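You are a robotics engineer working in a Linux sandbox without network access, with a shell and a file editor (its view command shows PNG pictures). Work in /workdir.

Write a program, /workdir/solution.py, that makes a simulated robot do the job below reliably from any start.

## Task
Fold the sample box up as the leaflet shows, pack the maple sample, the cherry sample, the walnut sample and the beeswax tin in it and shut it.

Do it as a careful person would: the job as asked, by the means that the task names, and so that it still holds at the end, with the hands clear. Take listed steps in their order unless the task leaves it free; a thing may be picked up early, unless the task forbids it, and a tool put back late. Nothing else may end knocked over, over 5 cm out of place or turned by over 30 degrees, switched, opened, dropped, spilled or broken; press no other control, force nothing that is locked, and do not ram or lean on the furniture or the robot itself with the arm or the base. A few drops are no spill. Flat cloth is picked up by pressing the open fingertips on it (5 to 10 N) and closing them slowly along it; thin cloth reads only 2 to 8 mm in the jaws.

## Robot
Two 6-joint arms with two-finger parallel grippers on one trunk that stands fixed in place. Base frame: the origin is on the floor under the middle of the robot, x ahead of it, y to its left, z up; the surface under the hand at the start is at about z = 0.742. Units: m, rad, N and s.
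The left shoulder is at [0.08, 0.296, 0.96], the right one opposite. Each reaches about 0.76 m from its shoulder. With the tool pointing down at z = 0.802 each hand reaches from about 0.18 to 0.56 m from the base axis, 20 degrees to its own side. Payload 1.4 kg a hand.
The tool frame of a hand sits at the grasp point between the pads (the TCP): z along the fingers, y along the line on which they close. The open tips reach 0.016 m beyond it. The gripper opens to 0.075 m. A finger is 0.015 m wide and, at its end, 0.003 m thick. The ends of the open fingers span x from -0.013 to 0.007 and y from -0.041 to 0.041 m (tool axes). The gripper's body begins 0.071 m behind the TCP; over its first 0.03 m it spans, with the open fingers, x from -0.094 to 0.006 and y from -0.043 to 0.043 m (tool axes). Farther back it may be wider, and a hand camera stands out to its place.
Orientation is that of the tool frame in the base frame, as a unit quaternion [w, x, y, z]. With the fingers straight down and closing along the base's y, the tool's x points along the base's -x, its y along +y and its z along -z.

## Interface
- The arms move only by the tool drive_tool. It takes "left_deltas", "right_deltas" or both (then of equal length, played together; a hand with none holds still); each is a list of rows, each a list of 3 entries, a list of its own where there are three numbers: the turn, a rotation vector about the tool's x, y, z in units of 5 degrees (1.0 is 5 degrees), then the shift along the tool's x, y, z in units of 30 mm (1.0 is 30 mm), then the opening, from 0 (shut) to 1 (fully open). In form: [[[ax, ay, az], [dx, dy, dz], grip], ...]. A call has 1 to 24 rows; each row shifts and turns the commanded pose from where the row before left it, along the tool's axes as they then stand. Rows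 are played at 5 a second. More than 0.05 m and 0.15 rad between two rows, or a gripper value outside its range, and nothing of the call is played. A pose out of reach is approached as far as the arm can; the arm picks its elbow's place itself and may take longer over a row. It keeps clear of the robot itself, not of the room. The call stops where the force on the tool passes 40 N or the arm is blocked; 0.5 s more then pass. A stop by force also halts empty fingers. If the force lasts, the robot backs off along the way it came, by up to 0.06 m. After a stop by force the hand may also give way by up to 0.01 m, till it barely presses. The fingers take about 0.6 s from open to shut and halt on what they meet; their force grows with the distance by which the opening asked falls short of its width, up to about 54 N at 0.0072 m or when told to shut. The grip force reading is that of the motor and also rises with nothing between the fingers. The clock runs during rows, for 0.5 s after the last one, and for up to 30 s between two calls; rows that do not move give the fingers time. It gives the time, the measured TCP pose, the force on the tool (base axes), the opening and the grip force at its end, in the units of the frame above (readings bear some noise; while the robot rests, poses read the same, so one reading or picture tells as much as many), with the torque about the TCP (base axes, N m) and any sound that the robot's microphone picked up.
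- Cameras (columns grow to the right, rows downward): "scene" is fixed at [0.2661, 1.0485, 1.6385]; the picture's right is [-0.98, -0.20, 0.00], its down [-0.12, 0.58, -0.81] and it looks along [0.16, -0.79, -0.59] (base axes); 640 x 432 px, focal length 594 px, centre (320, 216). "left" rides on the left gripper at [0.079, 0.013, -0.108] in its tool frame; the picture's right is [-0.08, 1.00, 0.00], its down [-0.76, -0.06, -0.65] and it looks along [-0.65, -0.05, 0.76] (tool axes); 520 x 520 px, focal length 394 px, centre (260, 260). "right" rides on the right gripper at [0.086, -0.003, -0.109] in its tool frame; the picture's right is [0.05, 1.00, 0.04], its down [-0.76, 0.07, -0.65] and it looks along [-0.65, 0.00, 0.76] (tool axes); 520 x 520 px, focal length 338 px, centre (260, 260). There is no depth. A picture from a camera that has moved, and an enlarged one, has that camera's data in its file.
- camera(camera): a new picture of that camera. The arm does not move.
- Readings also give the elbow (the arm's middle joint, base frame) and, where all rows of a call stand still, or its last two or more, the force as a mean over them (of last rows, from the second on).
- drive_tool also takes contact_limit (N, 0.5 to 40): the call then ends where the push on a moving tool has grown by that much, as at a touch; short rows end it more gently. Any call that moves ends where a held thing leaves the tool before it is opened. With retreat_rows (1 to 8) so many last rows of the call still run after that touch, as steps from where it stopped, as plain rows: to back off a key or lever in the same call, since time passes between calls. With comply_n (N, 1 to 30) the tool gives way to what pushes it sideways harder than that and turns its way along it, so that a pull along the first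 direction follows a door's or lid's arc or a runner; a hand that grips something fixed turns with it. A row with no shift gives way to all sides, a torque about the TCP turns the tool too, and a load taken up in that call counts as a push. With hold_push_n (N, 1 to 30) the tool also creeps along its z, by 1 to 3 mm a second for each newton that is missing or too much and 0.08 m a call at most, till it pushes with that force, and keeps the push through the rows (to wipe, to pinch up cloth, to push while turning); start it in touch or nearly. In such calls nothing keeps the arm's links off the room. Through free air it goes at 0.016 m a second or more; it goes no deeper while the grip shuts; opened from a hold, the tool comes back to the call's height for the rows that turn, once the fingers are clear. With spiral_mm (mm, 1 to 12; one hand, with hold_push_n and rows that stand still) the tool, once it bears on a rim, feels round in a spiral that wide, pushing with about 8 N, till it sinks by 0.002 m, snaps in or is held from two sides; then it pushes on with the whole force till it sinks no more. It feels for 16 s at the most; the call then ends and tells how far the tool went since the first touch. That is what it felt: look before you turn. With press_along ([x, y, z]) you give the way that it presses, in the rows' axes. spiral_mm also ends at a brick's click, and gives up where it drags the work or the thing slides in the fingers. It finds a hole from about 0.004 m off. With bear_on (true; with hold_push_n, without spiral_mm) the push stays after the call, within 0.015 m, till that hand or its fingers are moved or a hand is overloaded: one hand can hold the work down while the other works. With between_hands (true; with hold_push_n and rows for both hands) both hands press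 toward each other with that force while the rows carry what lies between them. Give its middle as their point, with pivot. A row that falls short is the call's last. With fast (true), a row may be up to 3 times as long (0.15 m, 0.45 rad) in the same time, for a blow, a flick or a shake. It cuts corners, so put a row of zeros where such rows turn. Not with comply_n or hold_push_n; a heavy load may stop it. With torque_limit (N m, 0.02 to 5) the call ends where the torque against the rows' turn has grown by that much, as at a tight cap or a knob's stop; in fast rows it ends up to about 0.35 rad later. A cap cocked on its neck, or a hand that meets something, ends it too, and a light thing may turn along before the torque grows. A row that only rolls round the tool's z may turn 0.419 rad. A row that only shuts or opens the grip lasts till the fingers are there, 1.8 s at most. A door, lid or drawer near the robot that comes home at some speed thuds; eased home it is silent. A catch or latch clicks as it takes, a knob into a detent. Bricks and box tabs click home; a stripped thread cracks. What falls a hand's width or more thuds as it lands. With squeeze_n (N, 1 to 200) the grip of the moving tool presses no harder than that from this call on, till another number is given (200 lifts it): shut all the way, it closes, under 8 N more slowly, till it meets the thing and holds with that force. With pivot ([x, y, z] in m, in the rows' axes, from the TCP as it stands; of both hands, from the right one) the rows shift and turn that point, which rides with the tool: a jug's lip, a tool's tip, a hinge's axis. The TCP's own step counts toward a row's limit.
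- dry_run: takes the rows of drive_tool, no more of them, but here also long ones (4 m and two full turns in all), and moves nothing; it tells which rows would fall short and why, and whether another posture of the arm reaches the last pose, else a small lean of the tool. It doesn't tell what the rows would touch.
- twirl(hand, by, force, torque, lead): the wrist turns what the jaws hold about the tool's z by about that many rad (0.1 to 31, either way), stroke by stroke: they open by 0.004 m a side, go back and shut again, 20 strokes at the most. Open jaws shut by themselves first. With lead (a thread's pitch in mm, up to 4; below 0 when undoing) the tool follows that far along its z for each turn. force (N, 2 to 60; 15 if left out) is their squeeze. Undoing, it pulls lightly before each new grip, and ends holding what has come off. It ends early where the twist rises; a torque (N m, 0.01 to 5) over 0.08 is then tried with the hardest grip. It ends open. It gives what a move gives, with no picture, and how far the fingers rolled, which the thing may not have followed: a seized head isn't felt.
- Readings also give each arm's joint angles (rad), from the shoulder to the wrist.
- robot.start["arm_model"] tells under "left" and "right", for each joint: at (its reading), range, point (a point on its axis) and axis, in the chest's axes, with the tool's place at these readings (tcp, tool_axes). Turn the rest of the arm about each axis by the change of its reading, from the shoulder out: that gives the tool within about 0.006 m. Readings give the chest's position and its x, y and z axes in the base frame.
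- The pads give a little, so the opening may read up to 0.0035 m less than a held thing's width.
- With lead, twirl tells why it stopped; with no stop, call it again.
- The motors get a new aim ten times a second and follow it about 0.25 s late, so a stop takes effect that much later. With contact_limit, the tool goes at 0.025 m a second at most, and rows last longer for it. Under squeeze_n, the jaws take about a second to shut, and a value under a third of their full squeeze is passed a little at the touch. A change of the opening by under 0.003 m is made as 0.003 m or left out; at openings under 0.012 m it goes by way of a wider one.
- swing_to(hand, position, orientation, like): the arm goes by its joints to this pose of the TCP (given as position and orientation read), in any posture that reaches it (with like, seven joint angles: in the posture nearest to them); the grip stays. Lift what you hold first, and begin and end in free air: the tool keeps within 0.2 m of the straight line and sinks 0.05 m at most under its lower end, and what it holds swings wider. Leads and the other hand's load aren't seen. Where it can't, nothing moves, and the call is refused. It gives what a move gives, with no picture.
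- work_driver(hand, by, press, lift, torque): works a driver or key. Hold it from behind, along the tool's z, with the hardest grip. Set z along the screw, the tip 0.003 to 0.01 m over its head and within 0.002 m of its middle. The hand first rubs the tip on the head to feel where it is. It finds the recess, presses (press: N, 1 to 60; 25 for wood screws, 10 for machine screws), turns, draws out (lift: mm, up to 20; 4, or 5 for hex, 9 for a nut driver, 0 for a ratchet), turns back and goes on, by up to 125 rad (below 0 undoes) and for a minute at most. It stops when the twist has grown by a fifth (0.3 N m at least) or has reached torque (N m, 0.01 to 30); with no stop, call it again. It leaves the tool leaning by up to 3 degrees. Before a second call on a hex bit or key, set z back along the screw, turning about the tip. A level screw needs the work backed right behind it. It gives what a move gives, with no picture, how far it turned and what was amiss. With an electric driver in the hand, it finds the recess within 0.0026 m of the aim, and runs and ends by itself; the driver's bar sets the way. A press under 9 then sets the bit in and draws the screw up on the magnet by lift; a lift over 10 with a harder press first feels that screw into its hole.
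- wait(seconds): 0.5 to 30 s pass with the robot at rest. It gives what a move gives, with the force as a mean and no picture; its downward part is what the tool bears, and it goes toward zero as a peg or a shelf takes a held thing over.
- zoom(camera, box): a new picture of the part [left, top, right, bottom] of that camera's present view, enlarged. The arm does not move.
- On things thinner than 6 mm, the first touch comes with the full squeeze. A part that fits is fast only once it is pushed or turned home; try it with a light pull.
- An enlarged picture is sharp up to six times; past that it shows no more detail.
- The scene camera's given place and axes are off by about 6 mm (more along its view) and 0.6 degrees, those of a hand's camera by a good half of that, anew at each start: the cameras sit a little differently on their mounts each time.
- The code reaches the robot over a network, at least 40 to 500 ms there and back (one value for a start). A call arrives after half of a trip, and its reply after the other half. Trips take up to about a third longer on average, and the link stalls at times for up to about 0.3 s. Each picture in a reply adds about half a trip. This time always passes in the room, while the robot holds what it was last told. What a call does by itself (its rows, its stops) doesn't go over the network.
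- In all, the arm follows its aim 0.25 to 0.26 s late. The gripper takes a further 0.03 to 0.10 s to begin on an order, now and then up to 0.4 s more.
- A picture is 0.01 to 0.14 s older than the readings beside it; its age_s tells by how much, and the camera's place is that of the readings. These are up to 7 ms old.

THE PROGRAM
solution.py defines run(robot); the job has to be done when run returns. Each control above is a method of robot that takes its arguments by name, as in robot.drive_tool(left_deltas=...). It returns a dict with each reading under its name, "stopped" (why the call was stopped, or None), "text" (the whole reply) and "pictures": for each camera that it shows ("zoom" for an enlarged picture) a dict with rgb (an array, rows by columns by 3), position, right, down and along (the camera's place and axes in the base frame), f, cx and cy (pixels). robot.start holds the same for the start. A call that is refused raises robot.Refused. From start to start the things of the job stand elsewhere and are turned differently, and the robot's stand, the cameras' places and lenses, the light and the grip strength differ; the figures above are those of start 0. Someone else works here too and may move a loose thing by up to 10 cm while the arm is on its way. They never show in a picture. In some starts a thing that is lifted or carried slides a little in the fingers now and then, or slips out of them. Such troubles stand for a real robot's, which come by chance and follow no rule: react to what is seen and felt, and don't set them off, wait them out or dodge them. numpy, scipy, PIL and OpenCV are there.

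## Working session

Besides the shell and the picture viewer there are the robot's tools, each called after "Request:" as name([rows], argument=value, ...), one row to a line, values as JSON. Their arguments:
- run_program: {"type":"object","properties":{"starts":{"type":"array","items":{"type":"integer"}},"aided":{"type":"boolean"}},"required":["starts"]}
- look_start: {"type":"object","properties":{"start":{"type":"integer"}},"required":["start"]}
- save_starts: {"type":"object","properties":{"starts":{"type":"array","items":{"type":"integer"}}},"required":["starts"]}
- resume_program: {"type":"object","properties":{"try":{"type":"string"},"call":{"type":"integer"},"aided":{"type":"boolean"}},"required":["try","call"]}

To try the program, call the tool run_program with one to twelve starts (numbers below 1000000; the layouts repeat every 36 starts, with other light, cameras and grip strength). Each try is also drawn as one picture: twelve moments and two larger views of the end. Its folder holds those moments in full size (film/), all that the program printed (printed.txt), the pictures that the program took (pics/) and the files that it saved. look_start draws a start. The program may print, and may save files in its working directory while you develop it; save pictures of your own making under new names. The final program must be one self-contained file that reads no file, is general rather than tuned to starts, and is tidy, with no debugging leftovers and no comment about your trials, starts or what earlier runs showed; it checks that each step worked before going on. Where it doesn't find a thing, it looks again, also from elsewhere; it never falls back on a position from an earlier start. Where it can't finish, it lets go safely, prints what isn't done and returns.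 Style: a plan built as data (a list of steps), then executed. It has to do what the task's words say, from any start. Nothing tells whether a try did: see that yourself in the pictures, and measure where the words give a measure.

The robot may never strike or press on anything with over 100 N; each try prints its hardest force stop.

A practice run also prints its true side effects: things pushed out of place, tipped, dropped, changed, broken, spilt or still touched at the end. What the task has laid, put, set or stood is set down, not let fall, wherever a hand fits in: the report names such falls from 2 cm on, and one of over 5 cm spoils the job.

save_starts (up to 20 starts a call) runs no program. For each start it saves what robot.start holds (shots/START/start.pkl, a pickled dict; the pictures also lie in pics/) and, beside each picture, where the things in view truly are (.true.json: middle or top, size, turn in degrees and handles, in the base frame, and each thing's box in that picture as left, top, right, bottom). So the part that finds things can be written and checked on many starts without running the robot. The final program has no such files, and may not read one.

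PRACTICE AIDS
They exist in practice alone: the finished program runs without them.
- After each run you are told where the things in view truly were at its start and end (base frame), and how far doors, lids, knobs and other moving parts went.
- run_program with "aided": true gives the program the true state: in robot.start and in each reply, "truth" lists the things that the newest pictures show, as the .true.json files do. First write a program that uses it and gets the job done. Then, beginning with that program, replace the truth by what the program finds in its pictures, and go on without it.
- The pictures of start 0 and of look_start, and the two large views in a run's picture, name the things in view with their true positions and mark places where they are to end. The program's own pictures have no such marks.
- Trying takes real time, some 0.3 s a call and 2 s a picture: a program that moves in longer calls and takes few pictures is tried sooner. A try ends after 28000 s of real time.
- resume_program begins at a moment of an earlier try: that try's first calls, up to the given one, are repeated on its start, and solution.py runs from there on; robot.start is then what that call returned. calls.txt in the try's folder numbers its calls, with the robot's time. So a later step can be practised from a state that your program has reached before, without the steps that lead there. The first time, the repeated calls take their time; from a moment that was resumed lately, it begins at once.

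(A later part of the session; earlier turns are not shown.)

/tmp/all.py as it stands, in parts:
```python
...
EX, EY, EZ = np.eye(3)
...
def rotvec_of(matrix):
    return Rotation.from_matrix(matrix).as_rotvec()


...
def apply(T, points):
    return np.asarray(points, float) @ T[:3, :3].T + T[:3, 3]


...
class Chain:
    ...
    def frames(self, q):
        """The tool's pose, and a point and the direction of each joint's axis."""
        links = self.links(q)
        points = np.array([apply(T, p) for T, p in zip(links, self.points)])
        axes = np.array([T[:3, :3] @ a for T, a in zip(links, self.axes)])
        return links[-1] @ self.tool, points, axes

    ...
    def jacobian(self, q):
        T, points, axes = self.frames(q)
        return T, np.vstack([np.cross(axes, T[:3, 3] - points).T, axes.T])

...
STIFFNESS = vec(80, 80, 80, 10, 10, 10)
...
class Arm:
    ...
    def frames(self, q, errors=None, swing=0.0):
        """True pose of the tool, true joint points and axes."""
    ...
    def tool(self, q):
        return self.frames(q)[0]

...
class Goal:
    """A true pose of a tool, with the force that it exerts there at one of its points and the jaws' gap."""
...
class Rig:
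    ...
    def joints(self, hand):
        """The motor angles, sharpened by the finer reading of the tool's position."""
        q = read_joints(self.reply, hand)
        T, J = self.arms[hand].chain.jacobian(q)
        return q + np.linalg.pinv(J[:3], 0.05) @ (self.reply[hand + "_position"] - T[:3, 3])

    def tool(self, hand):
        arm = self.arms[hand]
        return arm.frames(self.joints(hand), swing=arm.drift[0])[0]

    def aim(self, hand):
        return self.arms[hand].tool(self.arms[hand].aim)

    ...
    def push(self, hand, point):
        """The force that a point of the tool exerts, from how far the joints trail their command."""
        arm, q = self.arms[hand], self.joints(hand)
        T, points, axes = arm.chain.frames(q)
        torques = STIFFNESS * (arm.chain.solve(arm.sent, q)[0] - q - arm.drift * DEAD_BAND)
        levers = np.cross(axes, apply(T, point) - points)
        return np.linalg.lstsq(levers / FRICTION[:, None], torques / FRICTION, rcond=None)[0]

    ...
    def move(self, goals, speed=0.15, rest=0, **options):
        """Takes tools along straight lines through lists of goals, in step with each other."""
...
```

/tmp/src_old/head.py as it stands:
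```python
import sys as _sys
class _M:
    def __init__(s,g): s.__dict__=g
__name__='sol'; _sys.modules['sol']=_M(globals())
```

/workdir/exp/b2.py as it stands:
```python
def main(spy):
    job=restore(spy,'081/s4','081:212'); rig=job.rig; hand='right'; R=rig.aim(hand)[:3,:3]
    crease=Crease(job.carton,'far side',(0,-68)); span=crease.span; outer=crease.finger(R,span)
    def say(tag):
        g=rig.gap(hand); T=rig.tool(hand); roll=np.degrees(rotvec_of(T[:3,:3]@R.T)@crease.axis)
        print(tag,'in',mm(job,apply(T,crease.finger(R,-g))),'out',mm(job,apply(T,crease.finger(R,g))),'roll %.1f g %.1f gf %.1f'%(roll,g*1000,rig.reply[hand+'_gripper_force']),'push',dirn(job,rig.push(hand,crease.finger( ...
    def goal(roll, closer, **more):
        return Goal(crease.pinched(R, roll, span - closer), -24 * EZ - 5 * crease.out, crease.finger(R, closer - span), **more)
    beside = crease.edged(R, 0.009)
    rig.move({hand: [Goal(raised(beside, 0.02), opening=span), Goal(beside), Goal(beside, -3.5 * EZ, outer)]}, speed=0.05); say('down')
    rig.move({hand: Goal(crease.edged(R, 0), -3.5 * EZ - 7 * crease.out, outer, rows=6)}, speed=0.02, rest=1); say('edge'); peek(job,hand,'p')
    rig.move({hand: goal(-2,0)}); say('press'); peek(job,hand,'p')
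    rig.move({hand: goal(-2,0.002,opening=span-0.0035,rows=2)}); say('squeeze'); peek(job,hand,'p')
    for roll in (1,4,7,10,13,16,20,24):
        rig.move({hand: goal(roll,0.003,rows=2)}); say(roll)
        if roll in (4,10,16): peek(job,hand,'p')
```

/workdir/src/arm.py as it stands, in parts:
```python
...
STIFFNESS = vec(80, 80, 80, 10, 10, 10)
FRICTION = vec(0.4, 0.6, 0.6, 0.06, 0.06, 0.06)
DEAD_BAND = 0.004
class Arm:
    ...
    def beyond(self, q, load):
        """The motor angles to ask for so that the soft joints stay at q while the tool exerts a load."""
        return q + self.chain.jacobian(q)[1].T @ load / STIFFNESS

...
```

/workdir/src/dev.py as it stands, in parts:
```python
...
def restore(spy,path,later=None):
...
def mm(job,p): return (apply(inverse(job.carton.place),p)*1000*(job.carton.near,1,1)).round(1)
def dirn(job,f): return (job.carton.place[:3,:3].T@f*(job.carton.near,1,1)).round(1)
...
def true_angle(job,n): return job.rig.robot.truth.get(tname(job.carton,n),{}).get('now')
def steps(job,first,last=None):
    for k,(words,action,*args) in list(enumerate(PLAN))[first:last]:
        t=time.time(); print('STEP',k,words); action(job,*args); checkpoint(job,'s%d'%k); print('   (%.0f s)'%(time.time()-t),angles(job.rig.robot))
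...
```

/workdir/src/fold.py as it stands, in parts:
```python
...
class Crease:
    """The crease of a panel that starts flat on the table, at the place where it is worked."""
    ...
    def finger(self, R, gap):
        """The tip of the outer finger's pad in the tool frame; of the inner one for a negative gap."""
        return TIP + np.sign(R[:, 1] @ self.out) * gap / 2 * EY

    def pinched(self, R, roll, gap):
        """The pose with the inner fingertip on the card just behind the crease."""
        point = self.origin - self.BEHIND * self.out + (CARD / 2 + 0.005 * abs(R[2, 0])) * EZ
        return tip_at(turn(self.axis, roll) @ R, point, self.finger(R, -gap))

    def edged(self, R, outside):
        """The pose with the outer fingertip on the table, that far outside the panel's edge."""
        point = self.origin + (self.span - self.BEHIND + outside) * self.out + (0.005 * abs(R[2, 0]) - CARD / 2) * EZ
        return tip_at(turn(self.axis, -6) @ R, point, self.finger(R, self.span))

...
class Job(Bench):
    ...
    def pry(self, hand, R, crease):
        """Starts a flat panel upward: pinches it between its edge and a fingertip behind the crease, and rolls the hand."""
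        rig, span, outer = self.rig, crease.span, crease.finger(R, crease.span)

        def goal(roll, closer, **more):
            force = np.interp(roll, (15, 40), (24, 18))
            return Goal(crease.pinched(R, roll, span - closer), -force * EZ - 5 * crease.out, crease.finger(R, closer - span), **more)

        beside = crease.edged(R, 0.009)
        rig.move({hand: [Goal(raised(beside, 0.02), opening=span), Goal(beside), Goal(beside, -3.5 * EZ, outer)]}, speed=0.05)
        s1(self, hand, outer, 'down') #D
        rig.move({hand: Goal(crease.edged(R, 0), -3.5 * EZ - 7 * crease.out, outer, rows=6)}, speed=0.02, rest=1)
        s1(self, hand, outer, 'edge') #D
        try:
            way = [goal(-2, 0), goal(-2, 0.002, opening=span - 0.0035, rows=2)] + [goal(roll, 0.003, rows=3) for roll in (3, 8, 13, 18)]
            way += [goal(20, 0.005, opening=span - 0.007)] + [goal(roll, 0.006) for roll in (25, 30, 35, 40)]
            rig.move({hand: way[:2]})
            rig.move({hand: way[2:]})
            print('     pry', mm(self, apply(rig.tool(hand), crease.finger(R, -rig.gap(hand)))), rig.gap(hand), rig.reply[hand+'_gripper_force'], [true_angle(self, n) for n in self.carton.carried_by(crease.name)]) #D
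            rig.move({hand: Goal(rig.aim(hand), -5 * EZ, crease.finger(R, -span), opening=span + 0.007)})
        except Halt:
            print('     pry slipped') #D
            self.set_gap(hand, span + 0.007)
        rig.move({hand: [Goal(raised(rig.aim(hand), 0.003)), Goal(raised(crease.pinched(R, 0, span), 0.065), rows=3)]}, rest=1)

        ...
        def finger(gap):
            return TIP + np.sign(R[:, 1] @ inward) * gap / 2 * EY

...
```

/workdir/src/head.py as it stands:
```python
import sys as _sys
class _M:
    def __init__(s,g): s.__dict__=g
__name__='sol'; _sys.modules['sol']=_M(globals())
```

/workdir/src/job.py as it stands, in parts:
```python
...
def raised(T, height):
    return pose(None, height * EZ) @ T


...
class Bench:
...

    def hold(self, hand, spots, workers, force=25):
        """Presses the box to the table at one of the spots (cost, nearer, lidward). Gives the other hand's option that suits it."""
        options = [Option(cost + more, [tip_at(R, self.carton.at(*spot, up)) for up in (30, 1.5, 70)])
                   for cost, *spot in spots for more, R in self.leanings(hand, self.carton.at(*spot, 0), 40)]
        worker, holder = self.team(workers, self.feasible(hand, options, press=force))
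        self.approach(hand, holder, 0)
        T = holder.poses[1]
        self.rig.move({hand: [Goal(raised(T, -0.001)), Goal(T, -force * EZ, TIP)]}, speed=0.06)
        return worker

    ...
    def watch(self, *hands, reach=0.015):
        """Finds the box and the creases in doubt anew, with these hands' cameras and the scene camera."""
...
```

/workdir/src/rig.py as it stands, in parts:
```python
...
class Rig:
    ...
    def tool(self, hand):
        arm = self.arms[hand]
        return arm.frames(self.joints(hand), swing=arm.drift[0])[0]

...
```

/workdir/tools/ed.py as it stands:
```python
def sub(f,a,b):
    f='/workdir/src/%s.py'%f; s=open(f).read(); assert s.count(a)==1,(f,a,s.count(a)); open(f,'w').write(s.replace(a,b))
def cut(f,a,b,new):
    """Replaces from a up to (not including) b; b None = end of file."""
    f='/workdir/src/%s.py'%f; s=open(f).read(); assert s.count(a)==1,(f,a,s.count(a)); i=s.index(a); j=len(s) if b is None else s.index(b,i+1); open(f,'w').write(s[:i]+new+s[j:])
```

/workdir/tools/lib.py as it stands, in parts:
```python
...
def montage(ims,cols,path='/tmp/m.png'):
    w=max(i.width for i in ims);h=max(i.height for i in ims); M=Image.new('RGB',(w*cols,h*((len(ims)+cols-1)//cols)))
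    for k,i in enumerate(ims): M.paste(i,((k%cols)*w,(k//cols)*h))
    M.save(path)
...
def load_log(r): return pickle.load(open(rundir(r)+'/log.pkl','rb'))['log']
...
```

Request:
resume_program(try="081_start39", call=212, aided=true)

```text
start 39: the program ran to its end; ended at 565 s after 18 calls; force stops 1, the hardest at 40 N; side effects: sample box is still touched; picture: runs/082_start39/film.png
truly, at the start (base frame, m): sample box middle [0.487, -0.193, 0.746], turned 19.0 degrees; maple sample middle [0.481, 0.333, 0.754], turned 123.0 degrees; sample box inside top [0.486, -0.191, 0.748], turned 19.0 degrees; cherry sample middle [0.578, 0.221, 0.754], turned -177.0 degrees; walnut sample middle [0.741, 0.145, 0.754], turned -32.0 degrees; beeswax tin middle [0.567, -0.548, 0.755], turned 15.0 degrees; sample box left side middle [0.371, -0.233, 0.746], turned to 0.0 degrees (shut 90.0, open 0.0); sample box left front ear middle [0.406, -0.335, 0.746], turned to -0.0 degrees (shut 90.0, open 0.0); sample box left back ear middle [0.336, -0.132, 0.746], turned to 0.0 degrees (shut 90.0, open 0.0); sample box front wall middle [0.522, -0.295, 0.746], turned to -0.0 degrees (shut 90.0, open 0.0); sample box back wall middle [0.452, -0.092, 0.746], turned to -0.0 degrees (shut 90.0, open 0.0); sample box wall top middle [0.531, -0.322, 0.746], turned to -0.0 degrees (shut 90.0, open 0.0); sample box left lid wing middle [0.312, -0.029, 0.746], turned to 0.0 degrees (shut 90.0, open 0.0); sample box inner wall middle [0.54, -0.349, 0.746], turned to -0.0 degrees (shut 90.0, open 0.0); sample box lid middle [0.418, 0.005, 0.746], turned to 0.0 degrees (shut 90.0, open 0.0); sample box right side middle [0.602, -0.153, 0.746], turned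 to 0.0 degrees (shut 90.0, open 0.0)
truly, at the end (base frame, m): sample box middle [0.412, -0.071, 0.746], turned 4.0 degrees; maple sample middle [0.336, 0.431, 0.754], turned -180.0 degrees; cherry sample middle [0.346, 0.501, 0.754], turned 180.0 degrees; walnut sample middle [0.474, 0.433, 0.754], turned 1.0 degrees; beeswax tin middle [0.322, -0.375, 0.755], turned 16.0 degrees; sample box right front ear middle [0.541, -0.171, 0.746], turned to 0.0 degrees (shut 90.0, open 0.0); sample box back wall middle [0.406, 0.036, 0.746], turned to 0.0 degrees (shut 90.0, open 0.0); sample box right side middle [0.534, -0.064, 0.746], turned to 0.1 degrees (shut 90.0, open 0.0); sample box left back ear middle [0.299, 0.027, 0.771], turned to -18.7 degrees (shut 90.0, open 0.0); sample box left side middle [0.314, -0.077, 0.772], turned to 86.2 degrees (shut 90.0, open 0.0); sample box front wall middle [0.419, -0.178, 0.746], turned to 0.0 degrees (shut 90.0, open 0.0); sample box wall top middle [0.421, -0.207, 0.746], turned to -0.0 degrees (shut 90.0, open 0.0); sample box inner wall middle [0.422, -0.235, 0.746], turned to -0.0 degrees (shut 90.0, open 0.0); sample box lid middle [0.399, 0.138, 0.746], turned to -0.0 degrees (shut 90.0, open 0.0); sample box right back ear middle [0.528, 0.043, 0.746], turned to 0.0 degrees (shut 90.0, open 0.0); sample box left lid wing middle [0.288, 0.134, 0.746], turned to 0.0 degrees (shut 90.0, open 0.0)
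truly, parts that move: sample box left side turns from 90 (shut) to 0 (open) degrees: 0 at the start, 0 to 149.6 on the way, 86.2 at the end; sample box left front ear turns from 90 (shut) to 0 (open) degrees: -0 at the start, -38 to -0 on the way, -18.2 at the end; sample box left back ear turns from 90 (shut) to 0 (open) degrees: 0 at the start, -38 to 0 on the way, -18.7 at the end; sample box front wall turns from 90 (shut) to 0 (open) degrees: -0 at the start, -0 to -0 on the way, 0 at the end; sample box back wall turns from 90 (shut) to 0 (open) degrees: -0 at the start, -0 to -0 on the way, 0 at the end; sample box wall top turns from 90 (shut) to 0 (open) degrees: -0 at the start, -0 to -0 on the way, -0 at the end; sample box left lid wing turns from 90 (shut) to 0 (open) degrees: 0 at the start, 0 to 0 on the way, 0 at the end; sample box inner wall turns from 90 (shut) to 0 (open) degrees: -0 at the start, -0 to -0 on the way, -0 at the end
-75.5 -71.3  -5. ] out [-129.8  -70.6   17. ] roll 22.1 g 58.6 gf 0.0 push [  5.2  -0.1 -22.6] 0.1
```

```bash
cd /workdir && ./out 100 170 | grep -v "p: "
```

```text
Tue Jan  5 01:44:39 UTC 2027
/workdir/runs/082_start39
down in [-94.1 -65.8   4.5] out [-156.4  -65.7   -1.9] roll -5.8 g 62.6 gf 0.0 push [ 0.8 -0.3 -2.4] 0.0
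edge in [-81.6 -66.7   5.4] out [-144.3  -66.4   -2.1] roll -6.8 g 63.1 gf 2.6 push [ 7.3 -0.2 -3.2] 0.0
press in [-79.6 -70.8  -4.5] out [-142.1  -69.6   -7.6] roll -2.8 g 62.6 gf 0.1 push [  4.8  -0.2 -21.9] 0.0
squeeze in [-79.4 -70.9  -4.6] out [-141.5  -70.3   -7.4] roll -2.6 g 62.2 gf 14.4 push [  5.2  -0.3 -21.7] 0.6
1 in [-78.7 -71.1  -4.3] out [-140.6  -70.4   -3.9] roll 0.3 g 61.9 gf 13.7 push [  5.3  -0.3 -21.9] 4.5
4 in [-78.1 -71.4  -4.6] out [-139.9  -70.8   -1.2] roll 3.1 g 61.9 gf 12.9 push [  5.3  -0.3 -22. ] 8.0
7 in [-77.8 -71.2  -4.3] out [-139.1  -70.5    1.9] roll 5.8 g 61.7 gf 11.8 push [  5.1  -0.2 -22.3] 11.4
10 in [-77.2 -71.3  -4.2] out [-137.9  -70.7    5.1] roll 8.7 g 61.4 gf 10.4 push [  5.2  -0.2 -22.3] 15.2
13 in [-77.  -71.5  -4.4] out [-134.6  -70.9    7.3] roll 11.5 g 58.8 gf 0.1 push [  5.2  -0.1 -22.2] 0.1
16 in [-76.6 -71.5  -4.6] out [-133.6  -70.9    9.9] roll 14.3 g 58.8 gf 0.1 push [  5.1  -0.  -22.1] 0.1
20 in [-76.  -71.4  -4.9] out [-132.   -70.8   13.1] roll 17.8 g 58.8 gf 0.1 push [  4.9   0.  -22.5] 0.1
24 in [-75.5 -71.3  -5. ] out [-129.8  -70.6   17. ] roll 22.1 g 58.6 gf 0.0 push [  5.2  -0.1 -22.6] 0.1
```

```bash
cd /workdir && python3 - <<'E'
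exec(open('/workdir/tools/lib.py').read())
L=[e for e in load_log('082') if e['kind']=='pic']
montage([Image.fromarray(e['pic']['rgb']).crop((150,170,400,300)).resize((625,325),Image.LANCZOS) for e in L],2)
E
```

```text
(no output)
```

View /tmp/m.png

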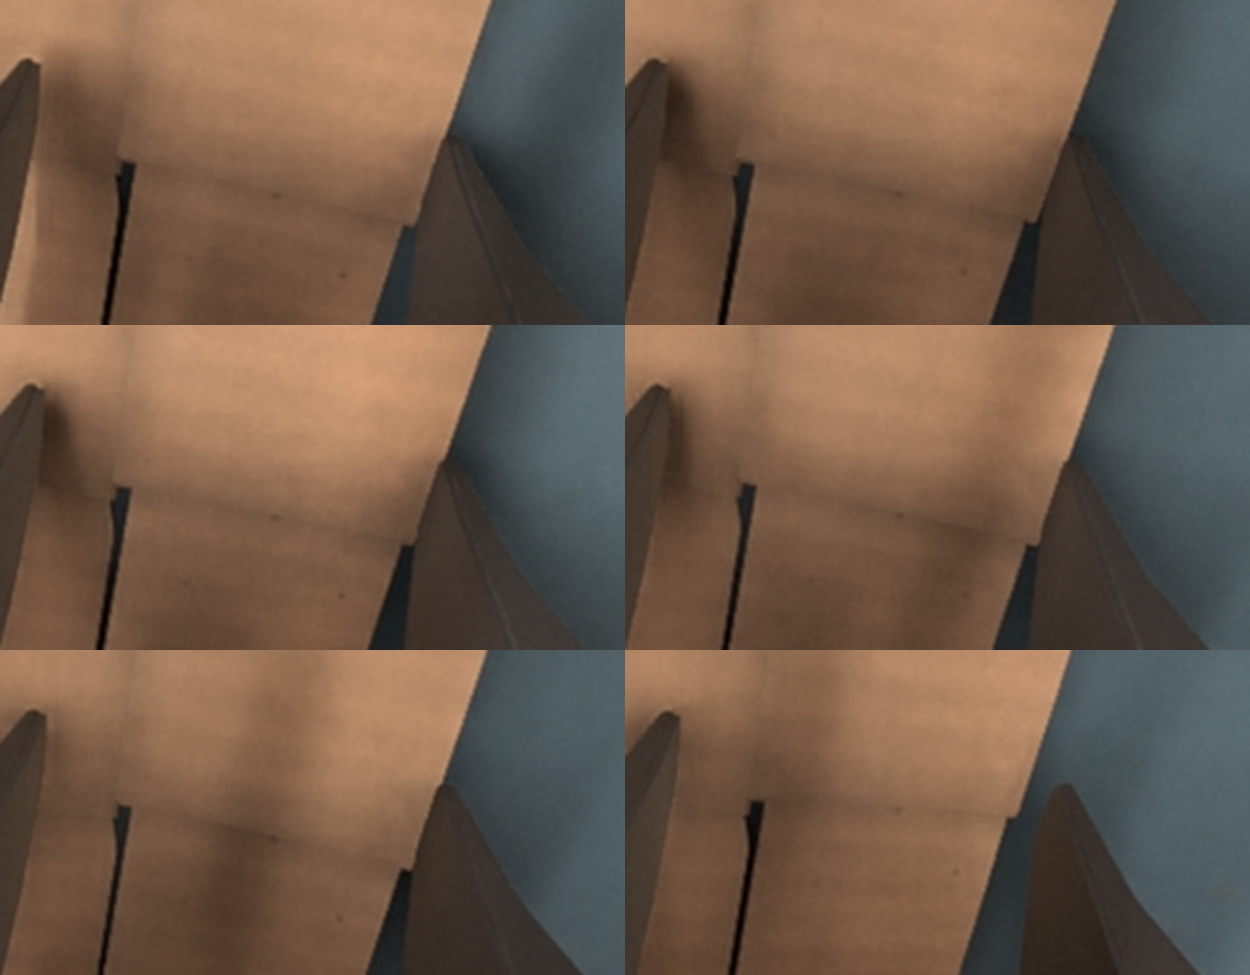

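```bash
cd /workdir && python3 - <<'E'
exec(open('/workdir/tools/ed.py').read())
cut('fold','''        def goal(roll, closer, **more):''','''        beside = crease.edged''','''        def goal(roll, closer, rows=2):
            gap, force = span - max(0, closer - 0.004), np.interp(roll, (20, 40), (24, 18)) * EZ + 8 * crease.out
            return Goal(crease.pinched(R, roll, gap), -force, crease.finger(R, -gap), span - closer, rows)

''')
cut('fold','''            way = [goal(-2, 0), goal(-2, 0.002''','''            print('     pry''','''            rig.move({hand: [goal(-2, 0), goal(-2, 0.0043, 1)]})
            rig.move({hand: [*(goal(roll, 0.0043) for roll in (1, 4, 7)), goal(7, 0.0075, 1), *(goal(roll, 0.0075) for roll in (10, 14, 18, 23)),
                             *(goal(roll, 0.0107, 1) for roll in range(24, 41, 4))]})
''')
E
cat > exp/b1.py <<'E'


def main(spy):
    job=restore(spy,'081/s4'); steps(job,5,9)
E
./mk b1; grep CHECK runs/081*/printed.txt
```

```text
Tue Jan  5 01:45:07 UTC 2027
CHECKPOINT s4 call 204 clock 500.0
```

Request:
resume_program(try="081_start39", call=204, aided=true)

```text
start 39: the program ran to its end; ended at 671 s after 67 calls; force stops 2, the hardest at 47 N; side effects: sample box is still touched; picture: runs/083_start39/film.png
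truly, at the start (base frame, m): sample box middle [0.487, -0.193, 0.746], turned 19.0 degrees; maple sample middle [0.481, 0.333, 0.754], turned 123.0 degrees; sample box inside top [0.486, -0.191, 0.748], turned 19.0 degrees; cherry sample middle [0.578, 0.221, 0.754], turned -177.0 degrees; walnut sample middle [0.741, 0.145, 0.754], turned -32.0 degrees; beeswax tin middle [0.567, -0.548, 0.755], turned 15.0 degrees; sample box left side middle [0.371, -0.233, 0.746], turned to 0.0 degrees (shut 90.0, open 0.0); sample box left front ear middle [0.406, -0.335, 0.746], turned to -0.0 degrees (shut 90.0, open 0.0); sample box left back ear middle [0.336, -0.132, 0.746], turned to 0.0 degrees (shut 90.0, open 0.0); sample box front wall middle [0.522, -0.295, 0.746], turned to -0.0 degrees (shut 90.0, open 0.0); sample box back wall middle [0.452, -0.092, 0.746], turned to -0.0 degrees (shut 90.0, open 0.0); sample box wall top middle [0.531, -0.322, 0.746], turned to -0.0 degrees (shut 90.0, open 0.0); sample box left lid wing middle [0.312, -0.029, 0.746], turned to 0.0 degrees (shut 90.0, open 0.0); sample box inner wall middle [0.54, -0.349, 0.746], turned to -0.0 degrees (shut 90.0, open 0.0); sample box lid middle [0.418, 0.005, 0.746], turned to 0.0 degrees (shut 90.0, open 0.0); sample box right side middle [0.602, -0.153, 0.746], turned to 0.0 degrees (shut 90.0, open 0.0)
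truly, at the end (base frame, m): sample box middle [0.399, -0.072, 0.746], turned -2.0 degrees; maple sample middle [0.336, 0.431, 0.754], turned -180.0 degrees; cherry sample middle [0.346, 0.501, 0.754], turned 180.0 degrees; walnut sample middle [0.474, 0.433, 0.754], turned 1.0 degrees; beeswax tin middle [0.322, -0.375, 0.755], turned 16.0 degrees; sample box back wall middle [0.403, 0.035, 0.746], turned to 0.0 degrees (shut 90.0, open 0.0); sample box left back ear middle [0.296, 0.037, 0.771], turned to -18.7 degrees (shut 90.0, open 0.0); sample box left side middle [0.301, -0.069, 0.772], turned to 85.9 degrees (shut 90.0, open 0.0); sample box right front ear middle [0.517, -0.185, 0.746], turned to 0.0 degrees (shut 90.0, open 0.0); sample box right side middle [0.521, -0.077, 0.746], turned to 0.0 degrees (shut 90.0, open 0.0); sample box front wall middle [0.395, -0.18, 0.746], turned to 0.1 degrees (shut 90.0, open 0.0); sample box lid middle [0.407, 0.137, 0.746], turned to -0.0 degrees (shut 90.0, open 0.0); sample box wall top middle [0.394, -0.208, 0.746], turned to -0.0 degrees (shut 90.0, open 0.0); sample box right back ear middle [0.525, 0.03, 0.746], turned to 0.0 degrees (shut 90.0, open 0.0); sample box left lid wing middle [0.296, 0.144, 0.746], turned to 0.0 degrees (shut 90.0, open 0.0); sample box inner wall middle [0.392, -0.237, 0.746], turned to -0.0 degrees (shut 90.0, open 0.0)
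truly, parts that move: sample box left side turns from 90 (shut) to 0 (open) degrees: 0 at the start, 0 to 149.6 on the way, 85.9 at the end; sample box left front ear turns from 90 (shut) to 0 (open) degrees: -0 at the start, -38 to -0 on the way, -18.1 at the end; sample box left back ear turns from 90 (shut) to 0 (open) degrees: 0 at the start, -38 to 0 on the way, -18.7 at the end; sample box front wall turns from 90 (shut) to 0 (open) degrees: -0 at the start, -0 to 0.1 on the way, 0.1 at the end; sample box back wall turns from 90 (shut) to 0 (open) degrees: -0 at the start, -0 to -0 on the way, 0 at the end; sample box wall top turns from 90 (shut) to 0 (open) degrees: -0 at the start, -0 to -0 on the way, -0 at the end; sample box left lid wing turns from 90 (shut) to 0 (open) degrees: 0 at the start, 0 to 0 on the way, 0 at the end; sample box inner wall turns from 90 (shut) to 0 (open) degrees: -0 at the start, -0 to -0 on the way, -0 at the end
in fold
    raise Failure(f"the {name} doesn't stay up")
sol.Failure: the far side doesn't stay up
```

```bash
cd /workdir && ./out 100 170 | grep -v "  down r\|  edge r"
```

```text
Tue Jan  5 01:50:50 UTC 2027
/workdir/runs/083_start39
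STEP 5 fold up the far side
   work cost 22 room 0.92 at (-116 -68 1) lean 10 z (5 17) q (11 55 60 63 79 98) q3>59 
   hold cost 24 room 1.00 at (35 60 2) lean 10 z (-11 -13) q (40 37 99 29 87 81) q3>96 apart 30 total 50
  [212] watch  fit 380/423 moved [-0. -1.] 0.0 err [-6. -2.  3.] tilt 0
     pry [-78.3 -70.3  -5.2] 0.0516 0.0 [0.0, 0.0, 0.0]
  [220] watch fs=1(0.0)[39/39] fit 390/420 moved [-1.  0.] -0.4 err [-6. -2.  3.] tilt 0
     pry [-78.1 -70.9  -5.3] 0.0535 0.1 [0.0, 0.0, 0.0]
  [228] watch fs=1(0.0)[39/39] fit 384/416 moved [-1. -0.] -0.4 err [-5. -2.  3.] tilt 0
     pry [-72.4 -72.7  -5.4] 0.054 0.1 [0.1, 0.0, 0.0]
  [236] watch fs=1(0.1)[40/40] fit 383/415 moved [-5. -0.] -1.7 err [-6. -1.  3.] tilt 0
     pry [-76.9 -70.7  -5.1] 0.0502 0.0 [0.0, 0.0, 0.0]
  [244] watch fs=1(0.0)[40/40] fit 377/406 moved [-1. -0.] -0.5 err [-6. -1.  3.] tilt 0
     pry [-73.8 -71.7  -5.4] 0.0509 0.1 [0.9, 0.0, 0.0]
  [252] watch fs=2(0.9)[40/40] fit 385/410 moved [-2. -0.] -0.9 err [-6. -1.  3.] tilt 0
   [256] stopped in row 19 (right hand): the force on the tool passed its limit at 47 N (the readings are from after the stop); the commanded pose is now the measured one
     pry slipped
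  [263] watch fs=1(0.0)[40/40] fit 388/409 moved [-2.  0.] -0.8 err [-6. -1.  3.] tilt 0
     pry [-74.2 -68.5  -5.1] 0.0538 0.1 [0.0, 0.0, 0.0]
  [271] watch fs=1(0.0)[41/41] fit 381/411 moved [-2. -1.] -1.0 err [-6. -2.  3.] tilt 0
Traceback (most recent call last):
  File "solution.py", line 2159, in run
    try: main(spy)
         ~~~~^^^^^
  File "solution.py", line 2200, in main
    job=restore(spy,'081/s4'); steps(job,5,9)
                               ~~~~~^^^^^^^^^
  File "solution.py", line 2193, in steps
    t=time.time(); print('STEP',k,words); action(job,*args); checkpoint(job,'s%d'%k); print('   (%.0f s)'%(time.time()-t),angles(job.rig.robot))
                                          ~~~~~~^^^^^^^^^^^
  File "solution.py", line 1780, in fold
    raise Failure(f"the {name} doesn't stay up")
sol.Failure: the far side doesn't stay up
```

```bash
cd /workdir && python3 - <<'E'
exec(open('/workdir/tools/ed.py').read())
sub('arm','''FRICTION = vec''','''FLEX = np.radians([0.05, 0.05, 0.05, 0.25, 0.25, 0.25])
FRICTION = vec''')
sub('arm','''        return q + self.chain.jacobian(q)[1].T @ load / STIFFNESS''','''        return q + self.chain.jacobian(q)[1].T @ load * (1 / STIFFNESS + FLEX)

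    def short_of(self, q):
        """The motor angles that would give the same pose as these without the present load."""
        return q - self.chain.jacobian(q)[1].T @ self.load * FLEX''')
sub('rig','''        return arm.frames(self.joints(hand), swing=arm.drift[0])[0]''','''        return arm.frames(arm.short_of(self.joints(hand)), swing=arm.drift[0])[0]''')
sub('job','workers, force=25)','workers, force=24)')
cut('fold','''        def goal(roll, closer, rows=2):''','''        beside = crease.edged''','''        def goal(roll, closer, rows=2):
            gap, force = span - max(0, closer - 0.004), np.interp(roll, (20, 40), (23, 17)) * EZ + 6 * crease.out
            return Goal(crease.pinched(R, roll, gap), -force, crease.finger(R, -gap * np.interp(roll, (-4, 0), (0.8, 1))), span - closer, rows)

''')
cut('fold','''            rig.move({hand: [goal(-2, 0), goal(-2, 0.0043, 1)]})''','''                             *(goal(roll, 0.0107''','''            rig.move({hand: [goal(-4, 0), goal(-4, 0.004, 1)]})
            rig.move({hand: [*(goal(roll, 0.004) for roll in (0, 4, 7)), goal(7, 0.0072, 1), *(goal(roll, 0.0072) for roll in (10, 14, 18, 23)),
''')
sub('fold','0.0107','0.0104')
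E
cat > exp/b2.py <<'E'


def main(spy):
  job=restore(spy,'081/s4','081:212'); rig=job.rig; hand='right'; R=rig.aim(hand)[:3,:3]
  crease=Crease(job.carton,'far side',(0,-68)); span=crease.span; outer=crease.finger(R,span)
  def say(tag):
        g=rig.gap(hand); T=rig.tool(hand); roll=np.degrees(rotvec_of(T[:3,:3]@R.T)@crease.axis)
        print(tag,'in',mm(job,apply(T,crease.finger(R,-g))),'out',mm(job,apply(T,crease.finger(R,g))),'roll %.1f g %.1f gf %.1f'%(roll,g*1000,rig.reply[hand+'_gripper_force']),'push',dirn(job,rig.push(hand,crease.finger(R,-g))),true_angle(job,'far side'))
  def goal(roll, closer, rows=2):
        gap, force = span - max(0, closer - 0.004), np.interp(roll, (20, 40), (23, 17)) * EZ + 6 * crease.out
        return Goal(crease.pinched(R, roll, gap), -force, crease.finger(R, -gap * np.interp(roll, (-4, 0), (0.8, 1))), span - closer, rows)
  for seq in ([(-4,0),(-4,4),(0,4),(4,4),(7,4),(7,7.2),(10,7.2),(14,7.2),(18,7.2),(23,7.2),(24,10.4),(32,10.4),(40,10.4)],):
    beside = crease.edged(R, 0.009)
    rig.move({hand: [Goal(raised(beside, 0.02), opening=span), Goal(beside), Goal(beside, -3.5 * EZ, outer)]}, speed=0.05); say('down')
    rig.move({hand: Goal(crease.edged(R, 0), -3.5 * EZ - 7 * crease.out, outer, rows=6)}, speed=0.02, rest=1); say('edge')
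    last=0
    for roll,closer in seq:
        rig.move({hand: goal(roll,closer/1000,2 if closer==last else 1)}); say((roll,closer)); last=closer
E
./mk b2
```

```text
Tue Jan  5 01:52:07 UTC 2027
```

Request:
resume_program(try="081_start39", call=212, aided=true)

```text
start 39: the program ran to its end; ended at 565 s after 15 calls; force stops 0; side effects: sample box is still touched; picture: runs/084_start39/film.png
truly, at the start (base frame, m): sample box middle [0.487, -0.193, 0.746], turned 19.0 degrees; maple sample middle [0.481, 0.333, 0.754], turned 123.0 degrees; sample box inside top [0.486, -0.191, 0.748], turned 19.0 degrees; cherry sample middle [0.578, 0.221, 0.754], turned -177.0 degrees; walnut sample middle [0.741, 0.145, 0.754], turned -32.0 degrees; beeswax tin middle [0.567, -0.548, 0.755], turned 15.0 degrees; sample box left side middle [0.371, -0.233, 0.746], turned to 0.0 degrees (shut 90.0, open 0.0); sample box left front ear middle [0.406, -0.335, 0.746], turned to -0.0 degrees (shut 90.0, open 0.0); sample box left back ear middle [0.336, -0.132, 0.746], turned to 0.0 degrees (shut 90.0, open 0.0); sample box front wall middle [0.522, -0.295, 0.746], turned to -0.0 degrees (shut 90.0, open 0.0); sample box back wall middle [0.452, -0.092, 0.746], turned to -0.0 degrees (shut 90.0, open 0.0); sample box wall top middle [0.531, -0.322, 0.746], turned to -0.0 degrees (shut 90.0, open 0.0); sample box left lid wing middle [0.312, -0.029, 0.746], turned to 0.0 degrees (shut 90.0, open 0.0); sample box inner wall middle [0.54, -0.349, 0.746], turned to -0.0 degrees (shut 90.0, open 0.0); sample box lid middle [0.418, 0.005, 0.746], turned to 0.0 degrees (shut 90.0, open 0.0); sample box right side middle [0.602, -0.153, 0.746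], turned to 0.0 degrees (shut 90.0, open 0.0)
truly, at the end (base frame, m): sample box middle [0.412, -0.071, 0.746], turned 3.0 degrees; maple sample middle [0.336, 0.431, 0.754], turned -180.0 degrees; sample box inside top [0.412, -0.069, 0.748], turned 3.0 degrees; cherry sample middle [0.346, 0.501, 0.754], turned 180.0 degrees; walnut sample middle [0.474, 0.433, 0.754], turned 1.0 degrees; beeswax tin middle [0.322, -0.375, 0.755], turned 16.0 degrees; sample box right front ear middle [0.54, -0.171, 0.747], turned to 0.0 degrees (shut 90.0, open 0.0); sample box back wall middle [0.406, 0.036, 0.746], turned to 0.0 degrees (shut 90.0, open 0.0); sample box right side middle [0.534, -0.064, 0.747], turned to 0.2 degrees (shut 90.0, open 0.0); sample box left back ear middle [0.299, 0.027, 0.771], turned to -18.7 degrees (shut 90.0, open 0.0); sample box left side middle [0.314, -0.077, 0.772], turned to 86.2 degrees (shut 90.0, open 0.0); sample box front wall middle [0.419, -0.178, 0.746], turned to 0.0 degrees (shut 90.0, open 0.0); sample box wall top middle [0.42, -0.207, 0.746], turned to -0.0 degrees (shut 90.0, open 0.0); sample box inner wall middle [0.422, -0.235, 0.746], turned to -0.0 degrees (shut 90.0, open 0.0); sample box lid middle [0.399, 0.138, 0.746], turned to -0.0 degrees (shut 90.0, open 0.0); sample box right back ear middle [0.527, 0.043, 0.747], turned to 0.0 degrees (shut 90.0, open 0.0)
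truly, parts that move: sample box left side turns from 90 (shut) to 0 (open) degrees: 0 at the start, 0 to 86.2 on the way, 86.2 at the end; sample box left front ear turns from 90 (shut) to 0 (open) degrees: -0 at the start, -0 to -0 on the way, -0 at the end; sample box left back ear turns from 90 (shut) to 0 (open) degrees: 0 at the start, -18.7 to 0 on the way, -18.7 at the end; sample box front wall turns from 90 (shut) to 0 (open) degrees: -0 at the start, -0 to -0 on the way, 0 at the end; sample box back wall turns from 90 (shut) to 0 (open) degrees: -0 at the start, -0 to -0 on the way, 0 at the end; sample box wall top turns from 90 (shut) to 0 (open) degrees: -0 at the start, -0 to -0 on the way, -0 at the end; sample box left lid wing turns from 90 (shut) to 0 (open) degrees: 0 at the start, 0 to 0 on the way, 0 at the end; sample box inner wall turns from 90 (shut) to 0 (open) degrees: -0 at the start, -0 to -0 on the way, -0 at the end
-86.  -68.    2.7] out [-127.   -67.5   37.1] roll 40.0 g 53.5 gf 0.0 push [  6.9  -0.4 -15.8] 0.2
```

```bash
cd /workdir && ./out 100 170 | grep -v "p: "
```

```text
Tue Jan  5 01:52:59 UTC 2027
/workdir/runs/084_start39
down in [-93.3 -66.7   6.2] out [-155.5  -66.5   -0.5] roll -6.2 g 62.6 gf 0.0 push [ 0.6 -0.1 -3.3] 0.0
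edge in [-84.5 -66.1   6.8] out [-147.5  -65.9    0.3] roll -5.9 g 63.4 gf 2.9 push [ 8.1 -0.3 -3.2] -0.0
(-4, 0) in [-84.5 -68.4   1.6] out [-146.9  -65.6   -1.7] roll -3.0 g 62.6 gf 0.0 push [  6.8  -0.  -22.1] 0.0
(-4, 4) in [-87.3 -68.    1.7] out [-146.1  -66.2   -1.5] roll -3.2 g 59.0 gf 2.3 push [  6.6  -0.1 -22.2] 0.1
(0, 4) in [-87.6 -68.1   1.5] out [-145.9  -67.4    2. ] roll 0.5 g 58.3 gf 0.1 push [  6.2  -0.3 -22.1] 0.2
(4, 4) in [-87.2 -68.3   1.6] out [-145.1  -67.9    6.1] roll 4.4 g 58.1 gf 0.2 push [  6.4  -0.3 -22.1] 0.2
(7, 4) in [-87.  -68.2   1.7] out [-144.7  -67.8    9. ] roll 7.2 g 58.1 gf 0.1 push [  6.3  -0.3 -22.1] 0.2
(7, 7.2) in [-87.2 -68.2   1.7] out [-140.9  -67.9    8.7] roll 7.4 g 54.2 gf 0.1 push [  6.5  -0.4 -22. ] 0.2
(10, 7.2) in [-87.  -68.3   1.9] out [-140.1  -68.    11.4] roll 10.1 g 54.0 gf 0.1 push [  6.4  -0.3 -22.3] 0.2
(14, 7.2) in [-86.9 -68.2   2. ] out [-139.3  -68.    14.9] roll 13.8 g 54.0 gf 0.1 push [  6.3  -0.3 -22.5] 0.2
(18, 7.2) in [-86.8 -68.3   2.2] out [-138.2  -68.2   18.6] roll 17.7 g 54.0 gf 0.0 push [  6.4  -0.3 -22.9] 0.2
(23, 7.2) in [-86.6 -68.    2.4] out [-136.2  -67.8   23.1] roll 22.7 g 53.8 gf 0.0 push [  6.4  -0.3 -21.5] 0.2
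(24, 10.4) in [-86.6 -68.3   2.4] out [-135.8  -68.2   24.2] roll 23.9 g 53.8 gf 0.1 push [  6.4  -0.2 -21.5] 0.2
(32, 10.4) in [-86.2 -68.1   2.5] out [-131.9  -67.9   30.9] roll 31.9 g 53.8 gf 0.0 push [  6.5  -0.3 -18.9] 0.2
(40, 10.4) in [-86.  -68.    2.7] out [-127.   -67.5   37.1] roll 40.0 g 53.5 gf 0.0 push [  6.9  -0.4 -15.8] 0.2
```

```bash
cd /workdir && cat > exp/b2.py <<'E'


def main(spy):
  job=restore(spy,'081/s4','081:212'); rig=job.rig; hand='right'; R=rig.aim(hand)[:3,:3]
  crease=Crease(job.carton,'far side',(0,-68)); span=crease.span; outer=crease.finger(R,span)
  def say(tag):
        g=rig.gap(hand); T=rig.tool(hand); roll=np.degrees(rotvec_of(T[:3,:3]@R.T)@crease.axis)
        print(tag,'in',mm(job,apply(T,crease.finger(R,-g)))[::2],'out',mm(job,apply(T,crease.finger(R,g)))[::2],'roll %.1f g %.1f gf %.1f'%(roll,g*1000,rig.reply[hand+'_gripper_force']),true_angle(job,'far side'),'t',rig.reply['clock'])
  def goal(roll, opening, rows=2):
        gap, force = span-max(0,roll)/15000, np.interp(roll, (20, 40), (23, 19)) * EZ + 6 * crease.out
        return Goal(crease.pinched(R, roll, gap), -force, crease.finger(R, -gap), opening, rows)
  for seq in ([(-3,None),(-3,7.9),(-3,11),(1,12),(5,13),(9,14),(13,14.5),(17,14),(22,13.5),(28,13),(34,12.5),(40,12)],):
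    beside = crease.edged(R, 0.009)
    rig.move({hand: [Goal(raised(beside, 0.02), opening=span), Goal(beside), Goal(beside, -3.5 * EZ, outer)]}, speed=0.05); say('down')
    rig.move({hand: Goal(crease.edged(R, 0), -3.5 * EZ - 7 * crease.out, outer, rows=6)}, speed=0.02, rest=1); say('edge')
    for roll,sq in seq:
        rig.move({hand: [Goal(rig.aim(hand),rig.arms[hand].load[:3],crease.finger(R,-span),0 if sq else span),goal(roll,None)]},**({'squeeze_n':sq} if sq else {})); say((roll,sq))
E
./mk b2
```

```text
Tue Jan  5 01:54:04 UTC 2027
```

Request:
resume_program(try="081_start39", call=212, aided=true)

```text
start 39: the program ran to its end; ended at 573 s after 14 calls; force stops 0; side effects: sample box is still touched; picture: runs/085_start39/film.png
truly, at the start (base frame, m): sample box middle [0.487, -0.193, 0.746], turned 19.0 degrees; maple sample middle [0.481, 0.333, 0.754], turned 123.0 degrees; sample box inside top [0.486, -0.191, 0.748], turned 19.0 degrees; cherry sample middle [0.578, 0.221, 0.754], turned -177.0 degrees; walnut sample middle [0.741, 0.145, 0.754], turned -32.0 degrees; beeswax tin middle [0.567, -0.548, 0.755], turned 15.0 degrees; sample box left side middle [0.371, -0.233, 0.746], turned to 0.0 degrees (shut 90.0, open 0.0); sample box left front ear middle [0.406, -0.335, 0.746], turned to -0.0 degrees (shut 90.0, open 0.0); sample box left back ear middle [0.336, -0.132, 0.746], turned to 0.0 degrees (shut 90.0, open 0.0); sample box front wall middle [0.522, -0.295, 0.746], turned to -0.0 degrees (shut 90.0, open 0.0); sample box back wall middle [0.452, -0.092, 0.746], turned to -0.0 degrees (shut 90.0, open 0.0); sample box wall top middle [0.531, -0.322, 0.746], turned to -0.0 degrees (shut 90.0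, open 0.0); sample box left lid wing middle [0.312, -0.029, 0.746], turned to 0.0 degrees (shut 90.0, open 0.0); sample box inner wall middle [0.54, -0.349, 0.746], turned to -0.0 degrees (shut 90.0, open 0.0); sample box lid middle [0.418, 0.005, 0.746], turned to 0.0 degrees (shut 90.0, open 0.0); sample box right side middle [0.602, -0.153, 0.746], turned to 0.0 degrees (shut 90.0, open 0.0)
truly, at the end (base frame, m): sample box middle [0.412, -0.071, 0.746], turned 3.0 degrees; maple sample middle [0.336, 0.431, 0.754], turned -180.0 degrees; sample box inside top [0.412, -0.069, 0.748], turned 3.0 degrees; cherry sample middle [0.346, 0.501, 0.754], turned 180.0 degrees; walnut sample middle [0.474, 0.433, 0.754], turned 1.0 degrees; beeswax tin middle [0.322, -0.375, 0.755], turned 16.0 degrees; sample box right front ear middle [0.541, -0.171, 0.746], turned to 0.0 degrees (shut 90.0, open 0.0); sample box back wall middle [0.406, 0.036, 0.746], turned to 0.0 degrees (shut 90.0, open 0.0); sample box left back ear middle [0.299, 0.027, 0.771], turned to -18.7 degrees (shut 90.0, open 0.0); sample box right side middle [0.534, -0.064, 0.746], turned to 0.0 degrees (shut 90.0, open 0.0); sample box left side middle [0.314, -0.077, 0.772], turned to 86.2 degrees (shut 90.0, open 0.0); sample box front wall middle [0.419, -0.178, 0.746], turned to 0.0 degrees (shut 90.0, open 0.0); sample box wall top middle [0.421, -0.207, 0.746], turned to -0.0 degrees (shut 90.0, open 0.0); sample box inner wall middle [0.422, -0.235, 0.746], turned to -0.0 degrees (shut 90.0, open 0.0); sample box lid middle [0.399, 0.138, 0.746], turned to -0.0 degrees (shut 90.0, open 0.0); sample box right back ear middle [0.527, 0.043, 0.746], turned to 0.0 degrees (shut 90.0, open 0.0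)
truly, parts that move: sample box left side turns from 90 (shut) to 0 (open) degrees: 0 at the start, 0 to 86.2 on the way, 86.2 at the end; sample box left front ear turns from 90 (shut) to 0 (open) degrees: -0 at the start, -0 to -0 on the way, -0 at the end; sample box left back ear turns from 90 (shut) to 0 (open) degrees: 0 at the start, -18.7 to 0 on the way, -18.7 at the end; sample box front wall turns from 90 (shut) to 0 (open) degrees: -0 at the start, -0 to -0 on the way, 0 at the end; sample box back wall turns from 90 (shut) to 0 (open) degrees: -0 at the start, -0 to -0 on the way, 0 at the end; sample box wall top turns from 90 (shut) to 0 (open) degrees: -0 at the start, -0 to -0 on the way, -0 at the end; sample box left lid wing turns from 90 (shut) to 0 (open) degrees: 0 at the start, 0 to 0 on the way, 0 at the end; sample box inner wall turns from 90 (shut) to 0 (open) degrees: -0 at the start, -0 to -0 on the way, -0 at the end
f 21.9 0.0 t 571.0
(40, 12) in [-86.2   2.5] out [-86.2   2.5] roll 35.2 g 0.0 gf 22.1 0.0 t 572.4
```

```bash
cd /workdir && ./out 100 170 | grep -v "p: "
```

```text
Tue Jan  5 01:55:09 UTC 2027
/workdir/runs/085_start39
down in [-94.2   6.4] out [-156.5   -0. ] roll -5.8 g 62.6 gf 0.0 0.0 t 545.8
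edge in [-84.3   6.5] out [-147.4    0.2] roll -5.8 g 63.4 gf 2.9 0.0 t 548.1
(-3, None) in [-83.7   1.3] out [-146.5   -1.7] roll -2.7 g 62.9 gf 0.0 0.0 t 550.5
(-3, 7.9) in [-86.1   1.5] out [-145.8   -1.3] roll -2.7 g 59.8 gf 9.7 0.0 t 556.8
(-3, 11) in [-86.1   1.5] out [-145.8   -1.3] roll -2.7 g 59.8 gf 10.2 0.0 t 558.2
(1, 12) in [-86.2   1.8] out [-145.6    3.4] roll 1.5 g 59.5 gf 9.3 5.0 t 559.7
(5, 13) in [-85.9   1.7] out [-145.2    7.1] roll 5.2 g 59.5 gf 8.1 9.4 t 561.1
(9, 14) in [-86.3   1.8] out [-144.2   11. ] roll 9.0 g 58.6 gf 12.5 14.0 t 562.6
(13, 14.5) in [-86.4   1.5] out [-111.4    5.9] roll 10.1 g 25.4 gf 0.1 0.0 t 565.1
(17, 14) in [-86.3   1.4] out [-86.3   1.4] roll 11.4 g 0.0 gf 22.1 0.0 t 566.6
(22, 13.5) in [-86.3   1.8] out [-86.3   1.8] roll 16.7 g 0.0 gf 21.9 0.0 t 568.1
(28, 13) in [-86.4   1.9] out [-86.4   1.9] roll 22.9 g 0.0 gf 22.2 0.0 t 569.5
(34, 12.5) in [-86.2   2.1] out [-86.2   2.1] roll 28.9 g 0.0 gf 21.9 0.0 t 571.0
(40, 12) in [-86.2   2.5] out [-86.2   2.5] roll 35.2 g 0.0 gf 22.1 0.0 t 572.4
```

```bash
cd /workdir && cat > exp/b2.py <<'E'


def main(spy):
  job=restore(spy,'081/s4','081:212'); rig=job.rig; hand='right'; R=rig.aim(hand)[:3,:3]
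  crease=Crease(job.carton,'far side',(0,-68)); span=crease.span; outer=crease.finger(R,span)
  def say(tag):
        g=rig.gap(hand); T=rig.tool(hand); roll=np.degrees(rotvec_of(T[:3,:3]@R.T)@crease.axis)
        print(tag,'in',mm(job,apply(T,crease.finger(R,-g)))[::2],'out',mm(job,apply(T,crease.finger(R,g)))[::2],'roll %.1f g %.1f gf %.1f'%(roll,g*1000,rig.reply[hand+'_gripper_force']),true_angle(job,'far side'),'F %.0f'%np.linalg.norm(rig.reply[hand+'_force']))
  def goal(roll, closer, rows=2):
        gap, force = span-max(0,roll)/12000, np.interp(roll, (25, 40), (25, 21)) * EZ + np.interp(roll,(25,40),(12,9)) * crease.out
        return Goal(crease.pinched(R, roll, gap), -force, crease.finger(R, -gap), span - closer, rows)
  for seq in ([(-3,0),(-3,4.6),(2,4.6),(6,4.6),(10,4.6),(14,4.6),(18,4.6),(22,4.6),(22,7.8),(27,7.8),(32,7.8),(36,7.8),(40,7.8)],):
    beside = crease.edged(R, 0.009)
    rig.move({hand: [Goal(raised(beside, 0.02), opening=span), Goal(beside), Goal(beside, -3.5 * EZ, outer)]}, speed=0.05); say('down')
    rig.move({hand: Goal(crease.edged(R, 0), -3.5 * EZ - 7 * crease.out, outer, rows=6)}, speed=0.02, rest=1); say('edge')
    for roll,closer in seq:
        rig.move({hand: goal(roll,closer/1000)}); say((roll,closer))
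E
./mk b2
```

```text
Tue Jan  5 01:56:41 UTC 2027
```

Request:
resume_program(try="081_start39", call=212, aided=true)

```text
start 39: the program ran to its end; ended at 561 s after 10 calls; force stops 0; side effects: sample box is still touched; picture: runs/086_start39/film.png
truly, at the start (base frame, m): sample box middle [0.487, -0.193, 0.746], turned 19.0 degrees; maple sample middle [0.481, 0.333, 0.754], turned 123.0 degrees; sample box inside top [0.486, -0.191, 0.748], turned 19.0 degrees; cherry sample middle [0.578, 0.221, 0.754], turned -177.0 degrees; walnut sample middle [0.741, 0.145, 0.754], turned -32.0 degrees; beeswax tin middle [0.567, -0.548, 0.755], turned 15.0 degrees; sample box left side middle [0.371, -0.233, 0.746], turned to 0.0 degrees (shut 90.0, open 0.0); sample box left front ear middle [0.406, -0.335, 0.746], turned to -0.0 degrees (shut 90.0, open 0.0); sample box left back ear middle [0.336, -0.132, 0.746], turned to 0.0 degrees (shut 90.0, open 0.0); sample box front wall middle [0.522, -0.295, 0.746], turned to -0.0 degrees (shut 90.0, open 0.0); sample box back wall middle [0.452, -0.092, 0.746], turned to -0.0 degrees (shut 90.0, open 0.0); sample box wall top middle [0.531, -0.322, 0.746], turned to -0.0 degrees (shut 90.0, open 0.0); sample box left lid wing middle [0.312, -0.029, 0.746], turned to 0.0 degrees (shut 90.0, open 0.0); sample box inner wall middle [0.54, -0.349, 0.746], turned to -0.0 degrees (shut 90.0, open 0.0); sample box lid middle [0.418, 0.005, 0.746], turned to 0.0 degrees (shut 90.0, open 0.0); sample box right side middle [0.602, -0.153, 0.746], turned to 0.0 degrees (shut 90.0, open 0.0)
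truly, at the end (base frame, m): sample box middle [0.411, -0.07, 0.746], turned 3.0 degrees; maple sample middle [0.336, 0.431, 0.754], turned -180.0 degrees; sample box inside top [0.411, -0.069, 0.748], turned 3.0 degrees; cherry sample middle [0.346, 0.501, 0.754], turned 180.0 degrees; walnut sample middle [0.474, 0.433, 0.754], turned 1.0 degrees; beeswax tin middle [0.322, -0.375, 0.755], turned 16.0 degrees; sample box right front ear middle [0.539, -0.171, 0.747], turned to 0.0 degrees (shut 90.0, open 0.0); sample box back wall middle [0.405, 0.037, 0.746], turned to 0.0 degrees (shut 90.0, open 0.0); sample box right side middle [0.533, -0.064, 0.747], turned to 0.4 degrees (shut 90.0, open 0.0); sample box left back ear middle [0.298, 0.029, 0.771], turned to -18.7 degrees (shut 90.0, open 0.0); sample box left side middle [0.313, -0.076, 0.772], turned to 86.1 degrees (shut 90.0, open 0.0); sample box front wall middle [0.417, -0.177, 0.746], turned to 0.0 degrees (shut 90.0, open 0.0); sample box wall top middle [0.418, -0.206, 0.746], turned to -0.0 degrees (shut 90.0, open 0.0); sample box inner wall middle [0.42, -0.235, 0.746], turned to -0.0 degrees (shut 90.0, open 0.0); sample box lid middle [0.4, 0.139, 0.746], turned to -0.0 degrees (shut 90.0, open 0.0); sample box right back ear middle [0.527, 0.043, 0.747], turned to 0.0 degrees (shut 90.0, open 0.0)
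truly, parts that move: sample box left side turns from 90 (shut) to 0 (open) degrees: 0 at the start, 0 to 86.2 on the way, 86.1 at the end; sample box left front ear turns from 90 (shut) to 0 (open) degrees: -0 at the start, -0 to -0 on the way, -0 at the end; sample box left back ear turns from 90 (shut) to 0 (open) degrees: 0 at the start, -18.7 to 0 on the way, -18.7 at the end; sample box front wall turns from 90 (shut) to 0 (open) degrees: -0 at the start, -0 to -0 on the way, 0 at the end; sample box back wall turns from 90 (shut) to 0 (open) degrees: -0 at the start, -0 to -0 on the way, 0 at the end; sample box wall top turns from 90 (shut) to 0 (open) degrees: -0 at the start, -0 to -0 on the way, -0 at the end; sample box left lid wing turns from 90 (shut) to 0 (open) degrees: 0 at the start, 0 to 0 on the way, 0 at the end; sample box inner wall turns from 90 (shut) to 0 (open) degrees: -0 at the start, -0 to -0 on the way, -0 at the end
1, in play
    raise Halt("an arm was stopped on its way")
sol.Halt: an arm was stopped on its way
```

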